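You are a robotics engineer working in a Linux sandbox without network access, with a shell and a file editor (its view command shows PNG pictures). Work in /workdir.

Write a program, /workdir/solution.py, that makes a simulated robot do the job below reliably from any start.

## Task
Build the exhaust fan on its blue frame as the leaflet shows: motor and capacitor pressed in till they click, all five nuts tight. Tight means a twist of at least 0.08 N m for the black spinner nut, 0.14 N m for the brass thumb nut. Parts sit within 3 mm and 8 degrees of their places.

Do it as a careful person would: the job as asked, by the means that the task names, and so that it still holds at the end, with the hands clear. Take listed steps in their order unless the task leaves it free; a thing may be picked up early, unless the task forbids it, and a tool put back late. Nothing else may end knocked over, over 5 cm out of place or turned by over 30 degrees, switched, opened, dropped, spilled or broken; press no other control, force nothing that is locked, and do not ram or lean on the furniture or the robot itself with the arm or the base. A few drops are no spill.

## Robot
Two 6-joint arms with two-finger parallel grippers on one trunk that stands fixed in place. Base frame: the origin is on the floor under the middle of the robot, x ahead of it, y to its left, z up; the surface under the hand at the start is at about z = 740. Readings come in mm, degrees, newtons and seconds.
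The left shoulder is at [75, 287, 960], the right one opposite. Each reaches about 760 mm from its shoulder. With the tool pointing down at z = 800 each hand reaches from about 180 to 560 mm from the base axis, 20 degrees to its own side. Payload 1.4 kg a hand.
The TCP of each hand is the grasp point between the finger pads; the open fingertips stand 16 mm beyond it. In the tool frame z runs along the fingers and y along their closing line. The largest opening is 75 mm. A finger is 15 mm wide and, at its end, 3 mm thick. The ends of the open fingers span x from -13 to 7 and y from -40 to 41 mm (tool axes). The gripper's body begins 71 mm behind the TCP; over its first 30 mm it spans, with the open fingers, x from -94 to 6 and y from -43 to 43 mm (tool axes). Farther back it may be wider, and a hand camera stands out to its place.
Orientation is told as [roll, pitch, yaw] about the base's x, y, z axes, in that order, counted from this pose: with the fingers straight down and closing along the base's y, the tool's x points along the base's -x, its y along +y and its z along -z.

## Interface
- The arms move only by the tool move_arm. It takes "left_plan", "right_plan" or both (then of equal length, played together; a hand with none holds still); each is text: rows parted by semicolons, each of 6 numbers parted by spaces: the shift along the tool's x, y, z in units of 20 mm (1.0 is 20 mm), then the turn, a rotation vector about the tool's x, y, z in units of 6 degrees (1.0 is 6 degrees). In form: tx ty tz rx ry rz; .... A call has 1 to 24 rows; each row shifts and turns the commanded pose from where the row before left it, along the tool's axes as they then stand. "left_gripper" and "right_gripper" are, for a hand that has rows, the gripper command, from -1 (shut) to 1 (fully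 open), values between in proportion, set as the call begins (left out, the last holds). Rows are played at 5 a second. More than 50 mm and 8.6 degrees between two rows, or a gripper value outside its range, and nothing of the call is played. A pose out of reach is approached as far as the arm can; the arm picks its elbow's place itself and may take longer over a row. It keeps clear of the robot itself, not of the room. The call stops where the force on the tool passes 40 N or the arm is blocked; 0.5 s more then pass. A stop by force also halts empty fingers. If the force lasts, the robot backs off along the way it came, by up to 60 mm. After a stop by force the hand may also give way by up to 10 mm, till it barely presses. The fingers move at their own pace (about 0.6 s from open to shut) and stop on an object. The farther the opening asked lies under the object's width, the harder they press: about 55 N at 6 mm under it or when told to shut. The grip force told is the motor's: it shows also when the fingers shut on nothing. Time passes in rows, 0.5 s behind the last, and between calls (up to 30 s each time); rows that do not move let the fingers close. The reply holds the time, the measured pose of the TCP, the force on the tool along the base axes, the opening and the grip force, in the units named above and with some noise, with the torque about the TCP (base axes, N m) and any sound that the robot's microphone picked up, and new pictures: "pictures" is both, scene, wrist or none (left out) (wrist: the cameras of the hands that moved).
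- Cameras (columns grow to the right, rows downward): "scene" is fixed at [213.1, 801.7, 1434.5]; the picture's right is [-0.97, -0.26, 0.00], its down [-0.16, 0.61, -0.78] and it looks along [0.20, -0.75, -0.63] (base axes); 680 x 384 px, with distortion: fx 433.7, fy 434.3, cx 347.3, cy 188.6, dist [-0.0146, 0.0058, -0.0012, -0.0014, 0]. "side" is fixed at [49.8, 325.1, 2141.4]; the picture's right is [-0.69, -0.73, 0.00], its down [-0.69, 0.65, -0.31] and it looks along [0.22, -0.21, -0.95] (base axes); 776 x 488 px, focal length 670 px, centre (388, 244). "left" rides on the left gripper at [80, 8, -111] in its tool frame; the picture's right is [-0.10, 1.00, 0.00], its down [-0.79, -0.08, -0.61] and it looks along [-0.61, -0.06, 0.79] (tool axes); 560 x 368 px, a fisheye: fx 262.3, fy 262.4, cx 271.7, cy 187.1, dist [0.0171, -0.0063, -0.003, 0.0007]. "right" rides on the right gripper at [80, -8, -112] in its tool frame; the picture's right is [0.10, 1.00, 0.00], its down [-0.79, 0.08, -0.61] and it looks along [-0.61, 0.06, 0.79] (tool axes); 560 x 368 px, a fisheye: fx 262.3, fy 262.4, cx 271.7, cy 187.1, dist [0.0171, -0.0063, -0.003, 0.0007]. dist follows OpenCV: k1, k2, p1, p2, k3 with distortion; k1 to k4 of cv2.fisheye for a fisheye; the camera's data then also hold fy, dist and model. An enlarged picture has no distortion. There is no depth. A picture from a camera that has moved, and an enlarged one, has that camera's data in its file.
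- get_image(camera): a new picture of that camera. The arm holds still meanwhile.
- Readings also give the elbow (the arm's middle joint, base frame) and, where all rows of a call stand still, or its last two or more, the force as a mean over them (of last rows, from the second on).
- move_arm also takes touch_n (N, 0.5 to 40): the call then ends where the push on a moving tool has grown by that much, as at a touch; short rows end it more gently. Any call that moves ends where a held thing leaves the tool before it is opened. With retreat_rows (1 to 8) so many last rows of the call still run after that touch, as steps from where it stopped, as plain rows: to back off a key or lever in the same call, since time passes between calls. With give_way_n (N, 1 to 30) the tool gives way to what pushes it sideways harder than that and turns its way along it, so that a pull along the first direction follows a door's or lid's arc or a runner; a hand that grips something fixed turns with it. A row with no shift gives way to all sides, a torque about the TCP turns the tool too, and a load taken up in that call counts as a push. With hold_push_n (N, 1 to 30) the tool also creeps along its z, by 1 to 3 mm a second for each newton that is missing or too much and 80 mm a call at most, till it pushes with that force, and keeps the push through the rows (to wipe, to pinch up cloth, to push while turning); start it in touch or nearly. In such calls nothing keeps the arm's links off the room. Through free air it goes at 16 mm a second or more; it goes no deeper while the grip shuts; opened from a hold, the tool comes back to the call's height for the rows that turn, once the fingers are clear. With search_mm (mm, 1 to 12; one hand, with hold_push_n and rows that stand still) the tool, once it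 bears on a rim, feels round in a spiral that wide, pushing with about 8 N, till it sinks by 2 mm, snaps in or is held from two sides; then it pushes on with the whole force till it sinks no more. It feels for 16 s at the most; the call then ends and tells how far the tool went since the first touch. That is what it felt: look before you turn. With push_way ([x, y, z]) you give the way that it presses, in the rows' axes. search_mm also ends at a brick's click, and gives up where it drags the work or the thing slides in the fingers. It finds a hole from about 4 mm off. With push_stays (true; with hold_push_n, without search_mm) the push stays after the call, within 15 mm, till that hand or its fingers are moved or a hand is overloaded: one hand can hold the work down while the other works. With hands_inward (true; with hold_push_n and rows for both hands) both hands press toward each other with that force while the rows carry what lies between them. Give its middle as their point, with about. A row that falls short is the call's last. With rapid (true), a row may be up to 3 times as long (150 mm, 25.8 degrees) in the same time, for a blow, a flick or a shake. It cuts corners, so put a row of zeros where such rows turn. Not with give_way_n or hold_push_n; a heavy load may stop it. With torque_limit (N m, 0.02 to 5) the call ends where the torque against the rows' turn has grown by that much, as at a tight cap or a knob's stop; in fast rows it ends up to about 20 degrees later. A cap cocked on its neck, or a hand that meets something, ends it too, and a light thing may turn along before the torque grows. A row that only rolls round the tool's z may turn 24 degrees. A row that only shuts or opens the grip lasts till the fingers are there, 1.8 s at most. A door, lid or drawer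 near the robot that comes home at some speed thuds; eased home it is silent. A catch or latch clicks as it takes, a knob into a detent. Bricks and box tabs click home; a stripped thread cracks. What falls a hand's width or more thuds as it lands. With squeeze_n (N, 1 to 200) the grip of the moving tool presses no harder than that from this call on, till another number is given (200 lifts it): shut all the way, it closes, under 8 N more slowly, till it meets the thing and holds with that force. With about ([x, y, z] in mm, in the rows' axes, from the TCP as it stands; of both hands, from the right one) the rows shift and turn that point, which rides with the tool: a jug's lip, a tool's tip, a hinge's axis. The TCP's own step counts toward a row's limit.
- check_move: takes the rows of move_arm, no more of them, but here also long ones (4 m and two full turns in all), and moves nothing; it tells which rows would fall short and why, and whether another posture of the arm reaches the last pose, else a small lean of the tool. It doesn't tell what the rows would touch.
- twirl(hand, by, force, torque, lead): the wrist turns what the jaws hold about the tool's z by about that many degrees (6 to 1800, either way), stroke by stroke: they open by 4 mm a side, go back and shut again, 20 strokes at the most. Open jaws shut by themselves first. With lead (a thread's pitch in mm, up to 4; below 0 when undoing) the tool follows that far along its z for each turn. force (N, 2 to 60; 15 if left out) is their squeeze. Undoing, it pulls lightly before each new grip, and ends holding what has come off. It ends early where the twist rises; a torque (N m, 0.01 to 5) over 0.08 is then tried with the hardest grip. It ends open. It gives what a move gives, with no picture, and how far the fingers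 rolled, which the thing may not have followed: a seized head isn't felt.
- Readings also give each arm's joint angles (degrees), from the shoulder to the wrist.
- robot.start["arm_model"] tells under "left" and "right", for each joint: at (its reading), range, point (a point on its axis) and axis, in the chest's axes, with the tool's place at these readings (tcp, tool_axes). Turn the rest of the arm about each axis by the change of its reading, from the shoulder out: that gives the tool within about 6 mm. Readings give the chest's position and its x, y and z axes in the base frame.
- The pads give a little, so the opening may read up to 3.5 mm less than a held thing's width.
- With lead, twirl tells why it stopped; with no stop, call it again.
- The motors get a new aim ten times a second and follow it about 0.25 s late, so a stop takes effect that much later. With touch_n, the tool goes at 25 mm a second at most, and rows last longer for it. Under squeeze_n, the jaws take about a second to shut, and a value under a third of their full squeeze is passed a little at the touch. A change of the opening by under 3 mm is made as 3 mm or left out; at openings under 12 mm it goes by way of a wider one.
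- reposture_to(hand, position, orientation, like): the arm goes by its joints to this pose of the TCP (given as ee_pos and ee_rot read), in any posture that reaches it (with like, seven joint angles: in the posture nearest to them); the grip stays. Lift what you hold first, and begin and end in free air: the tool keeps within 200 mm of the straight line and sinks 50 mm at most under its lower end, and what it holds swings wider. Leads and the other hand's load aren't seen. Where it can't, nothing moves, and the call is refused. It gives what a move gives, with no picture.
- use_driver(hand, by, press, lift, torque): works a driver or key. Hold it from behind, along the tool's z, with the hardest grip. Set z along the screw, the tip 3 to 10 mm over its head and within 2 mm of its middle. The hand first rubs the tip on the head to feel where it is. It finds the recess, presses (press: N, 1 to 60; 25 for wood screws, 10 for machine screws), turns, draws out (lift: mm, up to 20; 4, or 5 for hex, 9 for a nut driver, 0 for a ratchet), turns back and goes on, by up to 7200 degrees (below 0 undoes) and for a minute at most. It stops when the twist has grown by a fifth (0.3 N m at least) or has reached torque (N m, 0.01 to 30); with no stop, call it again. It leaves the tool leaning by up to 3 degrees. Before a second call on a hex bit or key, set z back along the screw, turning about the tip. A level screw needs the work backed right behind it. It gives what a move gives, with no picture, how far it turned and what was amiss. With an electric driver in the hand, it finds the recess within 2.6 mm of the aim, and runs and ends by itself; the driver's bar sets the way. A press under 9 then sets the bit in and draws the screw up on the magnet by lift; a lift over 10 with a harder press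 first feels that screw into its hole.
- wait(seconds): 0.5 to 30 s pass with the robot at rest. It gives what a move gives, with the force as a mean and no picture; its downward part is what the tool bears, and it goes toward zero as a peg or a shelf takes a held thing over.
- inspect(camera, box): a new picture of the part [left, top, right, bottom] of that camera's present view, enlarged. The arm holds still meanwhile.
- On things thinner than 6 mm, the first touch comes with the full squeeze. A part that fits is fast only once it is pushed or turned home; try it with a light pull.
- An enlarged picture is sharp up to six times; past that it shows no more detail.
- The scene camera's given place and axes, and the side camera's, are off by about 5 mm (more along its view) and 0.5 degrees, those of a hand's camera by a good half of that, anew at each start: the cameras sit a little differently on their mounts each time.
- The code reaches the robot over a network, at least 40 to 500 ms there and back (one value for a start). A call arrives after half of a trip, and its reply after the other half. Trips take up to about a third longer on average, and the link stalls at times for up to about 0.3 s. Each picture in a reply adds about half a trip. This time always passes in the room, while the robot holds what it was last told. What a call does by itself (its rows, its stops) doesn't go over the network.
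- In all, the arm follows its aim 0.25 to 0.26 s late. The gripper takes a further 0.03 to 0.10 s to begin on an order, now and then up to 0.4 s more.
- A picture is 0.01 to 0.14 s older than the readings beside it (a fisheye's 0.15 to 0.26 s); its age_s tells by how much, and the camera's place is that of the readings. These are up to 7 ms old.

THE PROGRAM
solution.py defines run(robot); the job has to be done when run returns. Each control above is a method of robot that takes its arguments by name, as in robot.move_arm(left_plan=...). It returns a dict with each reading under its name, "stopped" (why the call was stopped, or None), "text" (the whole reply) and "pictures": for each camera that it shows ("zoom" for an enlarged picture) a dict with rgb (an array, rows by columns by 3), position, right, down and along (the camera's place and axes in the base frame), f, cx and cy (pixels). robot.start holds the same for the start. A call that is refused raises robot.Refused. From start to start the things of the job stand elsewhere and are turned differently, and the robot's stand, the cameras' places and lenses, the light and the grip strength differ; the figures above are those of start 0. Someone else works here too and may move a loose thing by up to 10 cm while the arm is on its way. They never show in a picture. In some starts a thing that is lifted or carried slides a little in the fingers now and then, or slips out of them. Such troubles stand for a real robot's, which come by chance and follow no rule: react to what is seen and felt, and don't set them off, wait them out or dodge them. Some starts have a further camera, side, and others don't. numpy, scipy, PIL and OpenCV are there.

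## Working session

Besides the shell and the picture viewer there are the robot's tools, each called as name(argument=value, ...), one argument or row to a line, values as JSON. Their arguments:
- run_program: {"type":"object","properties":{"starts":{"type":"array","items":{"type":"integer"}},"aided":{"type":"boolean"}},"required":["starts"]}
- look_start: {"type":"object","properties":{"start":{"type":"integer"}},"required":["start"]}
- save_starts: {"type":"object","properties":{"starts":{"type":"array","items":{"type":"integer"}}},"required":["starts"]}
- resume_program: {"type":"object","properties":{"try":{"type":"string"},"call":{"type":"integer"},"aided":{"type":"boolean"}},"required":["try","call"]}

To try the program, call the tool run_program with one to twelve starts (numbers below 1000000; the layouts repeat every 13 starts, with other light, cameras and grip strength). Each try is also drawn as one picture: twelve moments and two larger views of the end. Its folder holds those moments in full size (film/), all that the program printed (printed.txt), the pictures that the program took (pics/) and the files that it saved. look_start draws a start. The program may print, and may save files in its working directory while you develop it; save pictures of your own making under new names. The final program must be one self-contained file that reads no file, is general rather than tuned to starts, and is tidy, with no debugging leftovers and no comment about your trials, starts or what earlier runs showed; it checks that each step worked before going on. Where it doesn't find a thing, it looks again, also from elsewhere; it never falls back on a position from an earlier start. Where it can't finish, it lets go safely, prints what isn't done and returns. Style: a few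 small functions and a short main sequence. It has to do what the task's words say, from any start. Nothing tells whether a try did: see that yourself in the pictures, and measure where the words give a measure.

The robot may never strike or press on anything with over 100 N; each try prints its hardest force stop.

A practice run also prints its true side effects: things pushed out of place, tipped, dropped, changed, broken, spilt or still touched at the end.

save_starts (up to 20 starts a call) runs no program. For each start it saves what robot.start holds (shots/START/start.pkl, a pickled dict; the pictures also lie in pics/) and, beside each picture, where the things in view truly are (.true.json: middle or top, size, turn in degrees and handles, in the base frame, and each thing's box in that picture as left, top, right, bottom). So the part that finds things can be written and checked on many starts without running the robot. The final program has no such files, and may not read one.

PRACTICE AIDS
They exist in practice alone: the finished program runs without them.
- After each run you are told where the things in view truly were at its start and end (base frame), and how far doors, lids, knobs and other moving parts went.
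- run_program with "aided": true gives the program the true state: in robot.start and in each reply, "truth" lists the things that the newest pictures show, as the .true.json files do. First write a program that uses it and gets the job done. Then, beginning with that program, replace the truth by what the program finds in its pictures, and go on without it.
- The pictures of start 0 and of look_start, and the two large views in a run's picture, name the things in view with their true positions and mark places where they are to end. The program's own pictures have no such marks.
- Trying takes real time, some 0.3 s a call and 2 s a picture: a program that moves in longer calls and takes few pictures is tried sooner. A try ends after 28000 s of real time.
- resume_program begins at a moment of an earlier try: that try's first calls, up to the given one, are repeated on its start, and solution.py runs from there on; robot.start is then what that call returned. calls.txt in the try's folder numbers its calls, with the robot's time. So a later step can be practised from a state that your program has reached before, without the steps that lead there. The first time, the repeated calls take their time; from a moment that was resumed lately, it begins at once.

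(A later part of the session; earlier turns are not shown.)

View /workdir/v/m.png

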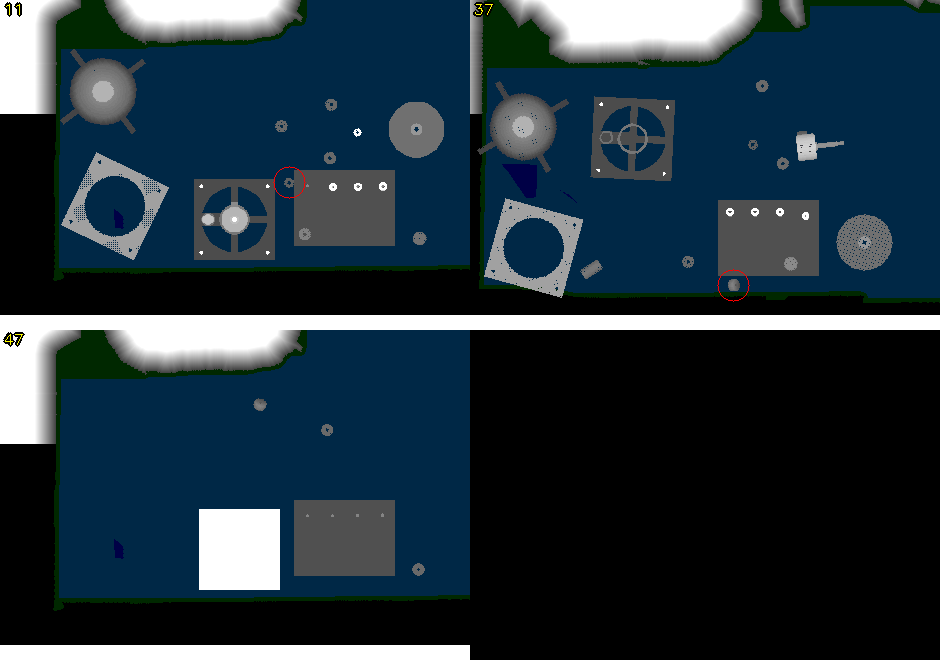

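```bash
cd /workdir && ls src dev exp && wc -l src/*.py && cat dev/build.sh
```

```text
dev:
base0.py
build.sh
calfit.py
dims.py
ed.py
fingerfit.py
hooks.py
ins.py
joints.py
layouts.py
lib.py
log.py
mc.py
mcview.py
mont.py
solution_run050.py
src_run049
src_run050
src_run052
sum.sh
t1.py
t10.py
t11.py
t12.py
t13.py
t14.py
t15.py
t16.py
t17.py
t18.py
t19.py
t2.py
t20.py
t21.py
t22.py
t23.py
t24.py
t25.py
t26.py
t27.py
t28.py
t29.py
t3.py
t30.py
t31.py
t32.py
t33.py
t34.py
t35.py
t36.py
t37.py
t38.py
t39.py
t4.py
t40.py
t41.py
t42.py
t43.py
t44.py
t45.py
t46.py
t5.py
t50.py
t51.py
t52.py
t53.py
t6.py
t7.py
t8.py
t9.py
trk0.py

exp:
e1.py
e10.py
e11.py
e12.py
e2.py
e3.py
e4.py
e5.py
e6.py
e7.py
e8.py
e9.py

src:
10_geometry.py
20_solids.py
30_parts.py
40_vision.py
45_recognise.py
50_hand.py
60_travel.py
70_calibrate.py
75_bench.py
78_plan.py
80_survey.py
82_handle.py
86_install.py
88_screw.py
90_main.py
   122 src/10_geometry.py
   134 src/20_solids.py
   181 src/30_parts.py
   205 src/40_vision.py
   118 src/45_recognise.py
   212 src/50_hand.py
    74 src/60_travel.py
    95 src/70_calibrate.py
    97 src/75_bench.py
   201 src/78_plan.py
   158 src/80_survey.py
   233 src/82_handle.py
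   171 src/86_install.py
    74 src/88_screw.py
   190 src/90_main.py
  2265 total
#!/bin/bash
# usage: dev/build.sh [experiment.py [checkpoint.pkl]]   (no argument: the plain final file)
cd /workdir
if [ -z "$1" ]; then cat src/*.py > solution.py; else cat src/*.py dev/hooks.py "$1" > solution.py; fi
if [ -n "$2" ]; then python3 -c "
import base64,zlib,sys
print('CK=%r'%base64.b85encode(zlib.compress(open(sys.argv[1],'rb').read())))" "$2" >> solution.py; fi
python3 -m py_compile solution.py && wc -l solution.py
```

```bash
cd /workdir && cat src/78_plan.py src/82_handle.py
```

```text
# ---------------------------------------------------------------- choosing grips and routes

FINGERTIP = 16.3
SPINS = np.arange(0, 360, 10)
NEVER = 1e6


@dataclass
class Grips:
    """Ways to hold a kind of part: one row for each style, one column for each spin about the part's axis."""
    tools: np.ndarray  # the tool's poses in the part's axes
    widths: np.ndarray
    leans: np.ndarray  # of the fingers from the part's axis
    costs: np.ndarray


@dataclass
class Plan:
    hand: Hand
    part: Part
    choice: tuple  # the style and the spin of the grip
    goal: np.ndarray  # where the part is to go
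    final: bool

    @property
    def grip(self):
        return grips_for(self.part.kind).tools[self.choice]

    @property
    def width(self):
        return grips_for(self.part.kind).widths[self.choice[0]]

    @property
    def opening(self):
        return opening_for(self.part.kind, self.width)


def opening_for(kind, width):
    return min(FULLY_OPEN, width + 2 * kind.room)


@cache
def finger_points(opening):
    tip, root = (Shape(Block(piece)) for piece in (FINGER_TIP, FINGER_ROOT))
    points = np.vstack([tip.points, root.points[::3]]) + [0, opening / 2, 0]
    return np.vstack([points, points * [1, -1, 1]])


BODY_POINTS = np.vstack([point for shape in (PALM, CAMERA) for point in (shape.skin(19), shape.points[::40])])
SIGHT_LINE = np.linspace((20, 0, -22), (80, 0, -128), 16)  # the camera's last sight of a part before the grip


def spread(tools, points):
    """The points of a hand at each of a stack of tool poses."""
    return points @ tools[:, :3, :3].transpose(0, 2, 1) + tools[:, None, :3, 3]


@cache
def grips_for(kind):
    def pinch(z, overreach, axes):
        return pose((0, kind.pinch_aside, z), axes) @ pose((0, 0, overreach - FINGERTIP))

    most = 150 if len(kind.tilts) > 1 else 50
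    styles = [(pinch(z, overreach, tool_axes(0, lean)), kind.width, lean, rank + abs(lean) / 25)
              for rank, (z, overreach) in enumerate(kind.pinches) for lean in range(-most, most + 1, 5)]
    length = 2 * kind.shape.middle[2]
    if 90 in kind.tilts and length < 60:
        styles += [(pinch(length / 2, 5, turn(x=way) @ FINGERS_DOWN), length, 90, 6) for way in (90, -90)]
    tools = np.array([[spun(spin) @ style[0] for spin in SPINS] for style in styles])
    widths, leans, costs = (np.array(column, float) for column in list(zip(*styles))[1:])
    costs = np.repeat(costs[:, None], len(SPINS), 1)
    period = kind.symmetry // 10 or 1
    for row, width in enumerate(widths):
        fingers = finger_points(opening_for(kind, width))
        away = [kind.shape.distance(spread(tools[row, :period], points).reshape(-1, 3)).reshape(period, -1).min(1)
                for points in (fingers[fingers[:, 2] > -5], fingers[fingers[:, 2] <= -5], BODY_POINTS)]
        clear = (away[0] > 1) & (away[1] > 3) & (away[2] > 9)
        costs[row] += np.tile(np.where(clear, 0, NEVER), len(SPINS) // period)
    if kind.pinch_aside:
        costs[:, SPINS % 90 != 0] = NEVER
    return Grips(tools, widths, leans, costs)


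def gaps(tools, points, reliefs):
    """How high the points of a hand stay above each relief, at each of the tool's poses."""
    points = spread(tools, points)
    cells = cells_of(points)
    return np.array([(points[..., 2] - relief[cells]).min(1) for relief in reliefs])


def grip_costs(hand, kind, place, reliefs, rise=40):
    """What each grip costs for a part at a place, when the hand comes down from the given rise."""
    grips = grips_for(kind)
    tools = place @ grips.tools
    rows, columns = np.nonzero((grips.costs < NEVER) & (tools[..., 2, 2] < -0.52) & (abs(tools[..., 2, 1]) < 0.66))
    tools = tools[rows, columns]
    slack = np.minimum(hand.slack(tools), hand.slack(pose(rise * UP) @ tools))
    costs = np.full(grips.costs.shape, NEVER)
    for width in set(grips.widths):
        chosen = (slack > 3) & (grips.widths[rows] == width)
        opened, shut, body = (gaps(tools[chosen], points, reliefs) for points in (
            finger_points(opening_for(kind, width)), finger_points(width), BODY_POINTS))
        crowding = np.dot([NEVER, 6, 2, 0.7], opened < 1.4) + np.dot([NEVER, 3], shut[:2] < 1.4)
        crowding += NEVER * (body[2] < 3) + 3 * (body[3] < 12)
        costs[rows[chosen], columns[chosen]] = crowding + np.maximum(28 - slack[chosen], 0) ** 2 / 100
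    return costs + grips.costs + 8 * abs((place @ grips.tools)[..., 2, 1])


def blindness(kind, place, reliefs):
    """Costs for the grips whose camera cannot see past the things round a part that is to be picked up."""
    tools = place @ grips_for(kind).tools
    return np.dot([4, 4, 2], gaps(tools.reshape(-1, 4, 4), SIGHT_LINE, reliefs[1:]) < 0).reshape(tools.shape[:2])


def can_grip(bench, kind, place, reliefs):
    return any(grip_costs(hand, kind, place, reliefs).min() < NEVER for hand in bench.hands)


def lying(place):
    """The rotation of a part laid down with its top toward x."""
    over = place[:3, :3] if abs(place[2, 2]) < 0.7 else turn(y=90)
    return turn(z=-bearing(over[:, 2])) @ over


def resting(kind, spot, rotation):
    """The pose of a part that rests, so turned, with its middle over the spot."""
    place = pose(spot - UP * (kind.shape.points @ rotation[2]).min(), rotation)
    return place if rotation[2, 2] >= 0.7 else place @ pose(-kind.shape.middle * UP)


def free_spots(bench, part, keep_clear=None):
    """Some places, well apart, where the part could be set down."""
    room = bench.room(part) * (1 if keep_clear is None else ~keep_clear(GROUND))
    room = depth_in(room > 0) * CELL - part.shape.reach
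    barred = (room < 6) | (abs(GROUND[..., 1]) > 460) | (GROUND[..., 0] > 620)
    merit = np.minimum(room, 35) - np.maximum(abs(GROUND[..., 1]) - 320, 0) / 2 - NEVER * barred
    spots = []
    for x, y in itertools.product((280, 400, 500), (-240, -120, 0, 120, 240)):
        scores = merit - 0.2 * norm(GROUND[..., :2] - (x, y), 2)
        spot = GROUND.reshape(-1, 3)[scores.argmax()].copy()
        if scores.max() > -NEVER / 2 and all(norm(spot[:2] - other[:2]) > 60 for other in spots):
            spots.append(np.r_[spot[:2], bench.floor(spot)])
    return spots


def cheapest(starts, ends, symmetry):
    """The best grip for going from one table of costs to another: its cost, hand, style, spin and further spin."""
    shifts = range(0, len(SPINS), symmetry // 10 or 1)
    total = starts + np.min([np.roll(ends, -shift, -1) for shift in shifts], 0)
    hand, style, spin = np.unravel_index(total.argmin(), total.shape)
    shift = min(shifts, key=lambda shift: ends[hand, style, (spin + shift) % len(SPINS)])
    return total.min(), hand, style, spin, shift


def plan_move(bench, part, goals, symmetry, rise=40, dislike=lambda hand, tools: 0, keep_clear=None):
    """The first move of the best route that takes the part to one of the goals, by way of free spots if need be.
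    dislike gives further costs for the tool's poses at a goal."""
    kind, reliefs, grips = part.kind, bench.reliefs(part), grips_for(part.kind)

    def costs_at(place, rise=40):
        return np.array([grip_costs(hand, kind, place, reliefs, rise) for hand in bench.hands])

    def options(start, targets):
        for place, ends, freedom, rest in targets:
            cost, *choice = cheapest(start, ends, freedom)
            yield cost + rest, place, rest == 0, choice

    def best(start, targets):
        return min(options(start, targets), key=lambda option: option[0], default=(NEVER, None, False, [0] * 4))

    def dislikes(goal):
        return [dislike(hand, goal @ grips.tools) + np.zeros(grips.costs.shape) for hand in bench.hands]

    targets = [(goal, costs_at(goal, rise) + dislikes(goal), symmetry, 0) for goal in goals]
    here = costs_at(bench.grounded(part)) + blindness(kind, part.place, reliefs)
    if best(here, targets)[0] > 12:
        spots = free_spots(bench, part, keep_clear)
        stages = [[resting(kind, spot, np.eye(3)) for spot in spots]]
        if part.tilt > 20:
            stages.append([resting(kind, spot, turn(z=yaw) @ lying(part.place))
                           for spot in spots for yaw in range(0, 360, 30)])
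        for stage, freedom in zip(stages, (0, kind.symmetry)):
            tables = [(place, costs_at(place)) for place in stage]
            targets += [(place, table, freedom, 8 + best(table + blindness(kind, place, reliefs), targets)[0])
                        for place, table in tables]
    cost, place, final, (hand, style, spin, shift) = best(here, targets)
    if cost >= NEVER:
        raise Trouble("no grip takes the %s to its place" % kind.name)
    return Plan(bench.hands[hand], part, (style, spin), place @ spun(SPINS[shift]), final)


def plan_unloading(bench, plan):
    """The plan with a free spot for its goal, where the part is to rest the way it did before."""
    part, reliefs = plan.part, bench.reliefs(plan.part)
    goals = [resting(part.kind, spot, turn(z=yaw) @ part.place[:3, :3])
             for spot in free_spots(bench, part) for yaw in range(0, 360, 30)]
    goal = min([bench.grounded(part)] + goals,
               key=lambda goal: grip_costs(plan.hand, part.kind, goal, reliefs)[plan.choice])
    return replace(plan, goal=goal, final=False)


# ---------------------------------------------------------------- picking up and setting down

def picture_of(bench, hand, points, *without):
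    view = hand.zoom(points)
    view.blockers += bench.blockers(*without)
    return view


def sight(bench, hand, thing, reach):
    """Looks at a thing from where the hand is, and notes its pose. Tells if it is there, or hidden."""
    view = picture_of(bench, hand, around(thing.points[::5], reach), thing)
    if view.blocked(thing.points).mean() > 0.6:
        return True
    place, mark = None, 0
    for height in (0, -5, 5):
        if mark < 0.55:
            found = examine(thing.kind, view, [raised(bench.grounded(thing), height)], reach)
            place, mark = found if found[1] > mark else (place, mark)
    if mark > 0.35:
        bench.put(thing, place)
        read_label(thing, view)
    return mark > 0.35


def sight_load(hand, view):
    """Notes how the held part sits between the fingers; it may have slid or swung. Tells how well it showed."""
    part, tool = hand.load, hand.tool
    view = copy(view)
    view.blockers = hand_shapes(tool, hand.opening)
    doubt, axes = [2, 1, 2, 1.5, 3, 1.5], tool[:3, :3]
    place, share = fit_well(part.shape, tool @ part.held, view, doubt, 14, axes)
    if share < 0.55:
        ray = unit(hand.mount[:3, 3] * [-1, 0, -1])
        guesses = [tool @ pose(depth * ray, turn(y=swing)) @ part.held
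                   for depth in range(-8, 21, 4) for swing in range(-36, 37, 6)]
        for guess in slide(part.shape, guesses, view, 18, ways=view.camera[:3, :2].T)[:5]:
            other, other_share = fit_well(part.shape, guess, view, doubt, 9, axes)
            if other_share > share + 0.05 and abs(change_to(other, place)[:3] @ axes[:, 1]) < 4:
                place, share = other, other_share
    if part.kind is MOTOR:  # it may also have turned about its shaft
        turned = fit_well(part.shape, key_turned_right(view, place), view, doubt, 7, axes)
        place, share = max((place, share), turned, key=lambda result: result[1])
    if share > 0.35:
        part.held = inverse(tool) @ place
    return share


def load_points(hand):
    return around(carry(hand.tool @ hand.load.held, hand.load.shape.points[::5]), 10)


def way_out(tool):
    """The direction that is as nearly upward as the fingers can go without moving sideways."""
    return unit(UP - tool[2, 1] * tool[:3, 1])


def backed_off(tool, distance):
    return moved(tool, distance * way_out(tool))


def standing_off(bench, hand, tool, opening):
    """The pose backed off so far that the fingers meet nothing when the arm arrives a little wide of it."""
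    relief = bench.reliefs()[2]
    for distance in range(40, 140, 5):
        fingers = carry(backed_off(tool, distance), finger_points(opening))
        if (fingers[:, 2] - relief[cells_of(fingers)]).min() > 14:
            break
    return within_reach(hand, backed_off(tool, distance))


def grasp(plan, place):
    """Comes down from just above the part, and shuts the fingers on it."""
    hand, part, tool = plan.hand, plan.part, place @ plan.grip
    hand.sink_to(tool, 1.2, way_out(tool))
    held = inverse(hand.tool) @ place
    held[1, 3] = inverse(plan.grip)[1, 3]
    hand.stay(opening=0)
    hand.stay()
    hand.load, hand.plan, part.held = part, plan, held
    if not hand.holds():
        raise Trouble("the fingers missed the %s" % part.kind.name)


def pick(bench, plan):
    """Takes the part. Tells if it did: one that lies otherwise than planned needs a new plan."""
    hand, part, planned = plan.hand, plan.part, plan.part.place
    above = standing_off(bench, hand, planned @ plan.grip, plan.opening)
    travel(hand, above, opening=plan.opening)
    for within, reach in ((3, 20), (1.5, 5)):
        hand.settle(above, within)
        if not sight(bench, hand, part, reach):
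            raise Trouble("the %s is not where it was" % part.kind.name)
        above = backed_off(part.place @ plan.grip, 17)
        if abs(change_to(part.place, planned)).max() > 12 or hand.slack(above) < 3:
            return False
    grasp(plan, part.place)
    hand.shift(40 * UP, 10)
    hand.check_load()
    return True


def let_go(bench, hand):
    hand.relax()
    part, hand.load = hand.load, None
    bench.put(part, hand.tool @ part.held if part.seat is None else bench.frame.place @ part.seat)
    part.held = None
    hand.stay(opening=hand.plan.opening)


def putting_pose(bench, plan):
    """The tool pose for setting the held part down; as far as the hand has room, it makes up for a skew grip."""
    part, goal = plan.part, plan.goal
    skew = turn_of(goal @ plan.grip @ part.held @ inverse(goal))
    tools = [moved(goal, np.r_[0, 0, 0, share * skew]) @ inverse(part.held) for share in np.linspace(0, 1, 5)]
    clear = gaps(np.array(tools), BODY_POINTS, bench.reliefs(part)[1:2])[0] > 6
    return tools[clear.argmax() if clear.any() else -1]


def set_down(bench, plan):
    hand, part = plan.hand, plan.part
    travel(hand, raised(putting_pose(bench, plan), 35))
    sight_load(hand, hand.zoom(load_points(hand)))
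    hand.sink_to(raised(putting_pose(bench, plan), 5), 2)
    hand.shift((change_to(plan.goal, hand.tool @ part.held)[2] - 4) * UP, 3)
    hand.check_load()
    let_go(bench, hand)
    bench.put(part, plan.goal)
    hand.move(standing_off(bench, hand, hand.tool, plan.opening), 10)
    if not sight(bench, hand, part, 10):
        raise Trouble("the %s did not stay where it was put" % part.kind.name)


def fetch(bench, part, goals, symmetry, **wishes):
    """Gets the part into a hand that can take it to one of the goals, setting it down on the way if need be."""
    for _ in range(7):
        plan = plan_move(bench, part, goals, symmetry, **wishes)
        make_way(bench, plan.hand)
        if pick(bench, plan):
            if plan.final:
                return plan
            set_down(bench, plan)
    raise Trouble("the %s could not be brought into reach" % part.kind.name)


def put_aside(bench, part, keep_clear, will_do=lambda kind, place: True):
    rotation = np.eye(3) if part.tilt < 20 else part.place[:3, :3]
    spots = [resting(part.kind, spot, rotation) for spot in free_spots(bench, part, keep_clear)]
    goals = [spot for spot in spots if will_do(part.kind, spot)] or spots
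    set_down(bench, fetch(bench, part, goals, 0, keep_clear=keep_clear))


def within_grasp(bench, part):
    return can_grip(bench, part.kind, bench.grounded(part), bench.reliefs(part))


def make_room(bench, part):
    """Takes the loose things next to a part away, till the fingers can get at it."""
    def near(points):
        return norm(points[..., :2] - part.middle[:2], -1) < part.shape.reach + 70

    for other in sorted(bench.parts, key=lambda other: norm(other.points - part.middle, 1).min()):
        if other is not part and other.seat is None and near(other.points).any():
            if not within_grasp(bench, part) and within_grasp(bench, other):
                put_aside(bench, other, near)


# ---------------------------------------------------------------- bringing the frame within reach

UPRIGHT_REACH = 450  # how far from its shoulder a hand can stand upright on a nut and roll all round


def stud_points(frame):
    return carry(frame, [(*stud, 0) for stud in STUDS])


def covers(frame, points, margin):
    return abs(carry(inverse(frame), points)[..., :2]).max(-1) < 80 + margin


def reach_cost(site):
    """How hard it is for the hands to stand upright over the studs of a frame on this site."""
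    left, right = (norm((stud_points(site) - shoulder)[:, :2], 1) for shoulder in SHOULDER.values())
    strains = [np.maximum(far - 400, 0) ** 2 / 1000 + NEVER * (far > UPRIGHT_REACH) for far in (left, right)]
    return (np.minimum(strains[0] + 2, strains[1]).sum() + sum(max(far.mean() - 450, 0) for far in (left, right)) / 10
            + max(260 - stud_points(site)[:, 0].min(), 0) / 12)


def choose_site(bench):
    """A place for the frame at which a hand can stand upright over every stud, with little in the way."""
    light = [part for part in bench.parts if part.kind not in (DUCT, GUARD, SPACER)]
    room, inland = depth_in(bench.heights(bench.frame, *light) == TABLE) * CELL, bench.inland
    plate = np.array(list(itertools.product(np.linspace(-80, 80, 17), np.linspace(-80, 80, 17), [0])))
    outlines = [part.points[::10] for part in light]

    def cost(site):
        gap, footing = room[cells_of(carry(site, plate))].min(), inland[cells_of(stud_points(site))].min()
        if gap < 8 or footing < 8:
            return NEVER
        return (reach_cost(site) + max(25 - gap, 0) / 4 + max(45 - footing, 0) ** 2 / 100
                + sum(2 * covers(site, outline, 12).any() for outline in outlines))

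    sites = [pose((x, y, TABLE), turn(z=yaw)) for x in range(260, 421, 5) for y in range(-200, 201, 10)
             for yaw in range(0, 90, 15)]
    site = min(sites, key=cost)
    if cost(site) >= NEVER:
        raise Trouble("there is no room to work on the frame")
    return site


def clear_site(bench, site):
    """Takes away the parts that lie on the site, or so near it that the fan would keep the fingers from them."""
    def in_the_way(points):
        return covers(site, points, 25) | covers(bench.frame.place, points, 10)

    future = copy(bench)
    future.frame, future.parts = Part(FAN, site), []
    stays_in_reach = partial(can_grip, bench, reliefs=future.reliefs())
    for part in sorted(bench.parts, key=lambda part: -part.shape.reach):
        if part.seat is None and part.kind not in (DUCT, GUARD, SPACER) and covers(site, part.points, 100).any():
            if covers(site, part.points, 12).any() or not stays_in_reach(part.kind, bench.grounded(part)):
                make_room(bench, part)
                put_aside(bench, part, in_the_way, stays_in_reach)


def bring_frame(bench):
    site = choose_site(bench)
    clear_site(bench, site)
    make_room(bench, bench.frame)
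    plan = fetch(bench, bench.frame, [site], 90)
    set_down(bench, plan)
    bench.site = plan.goal
```

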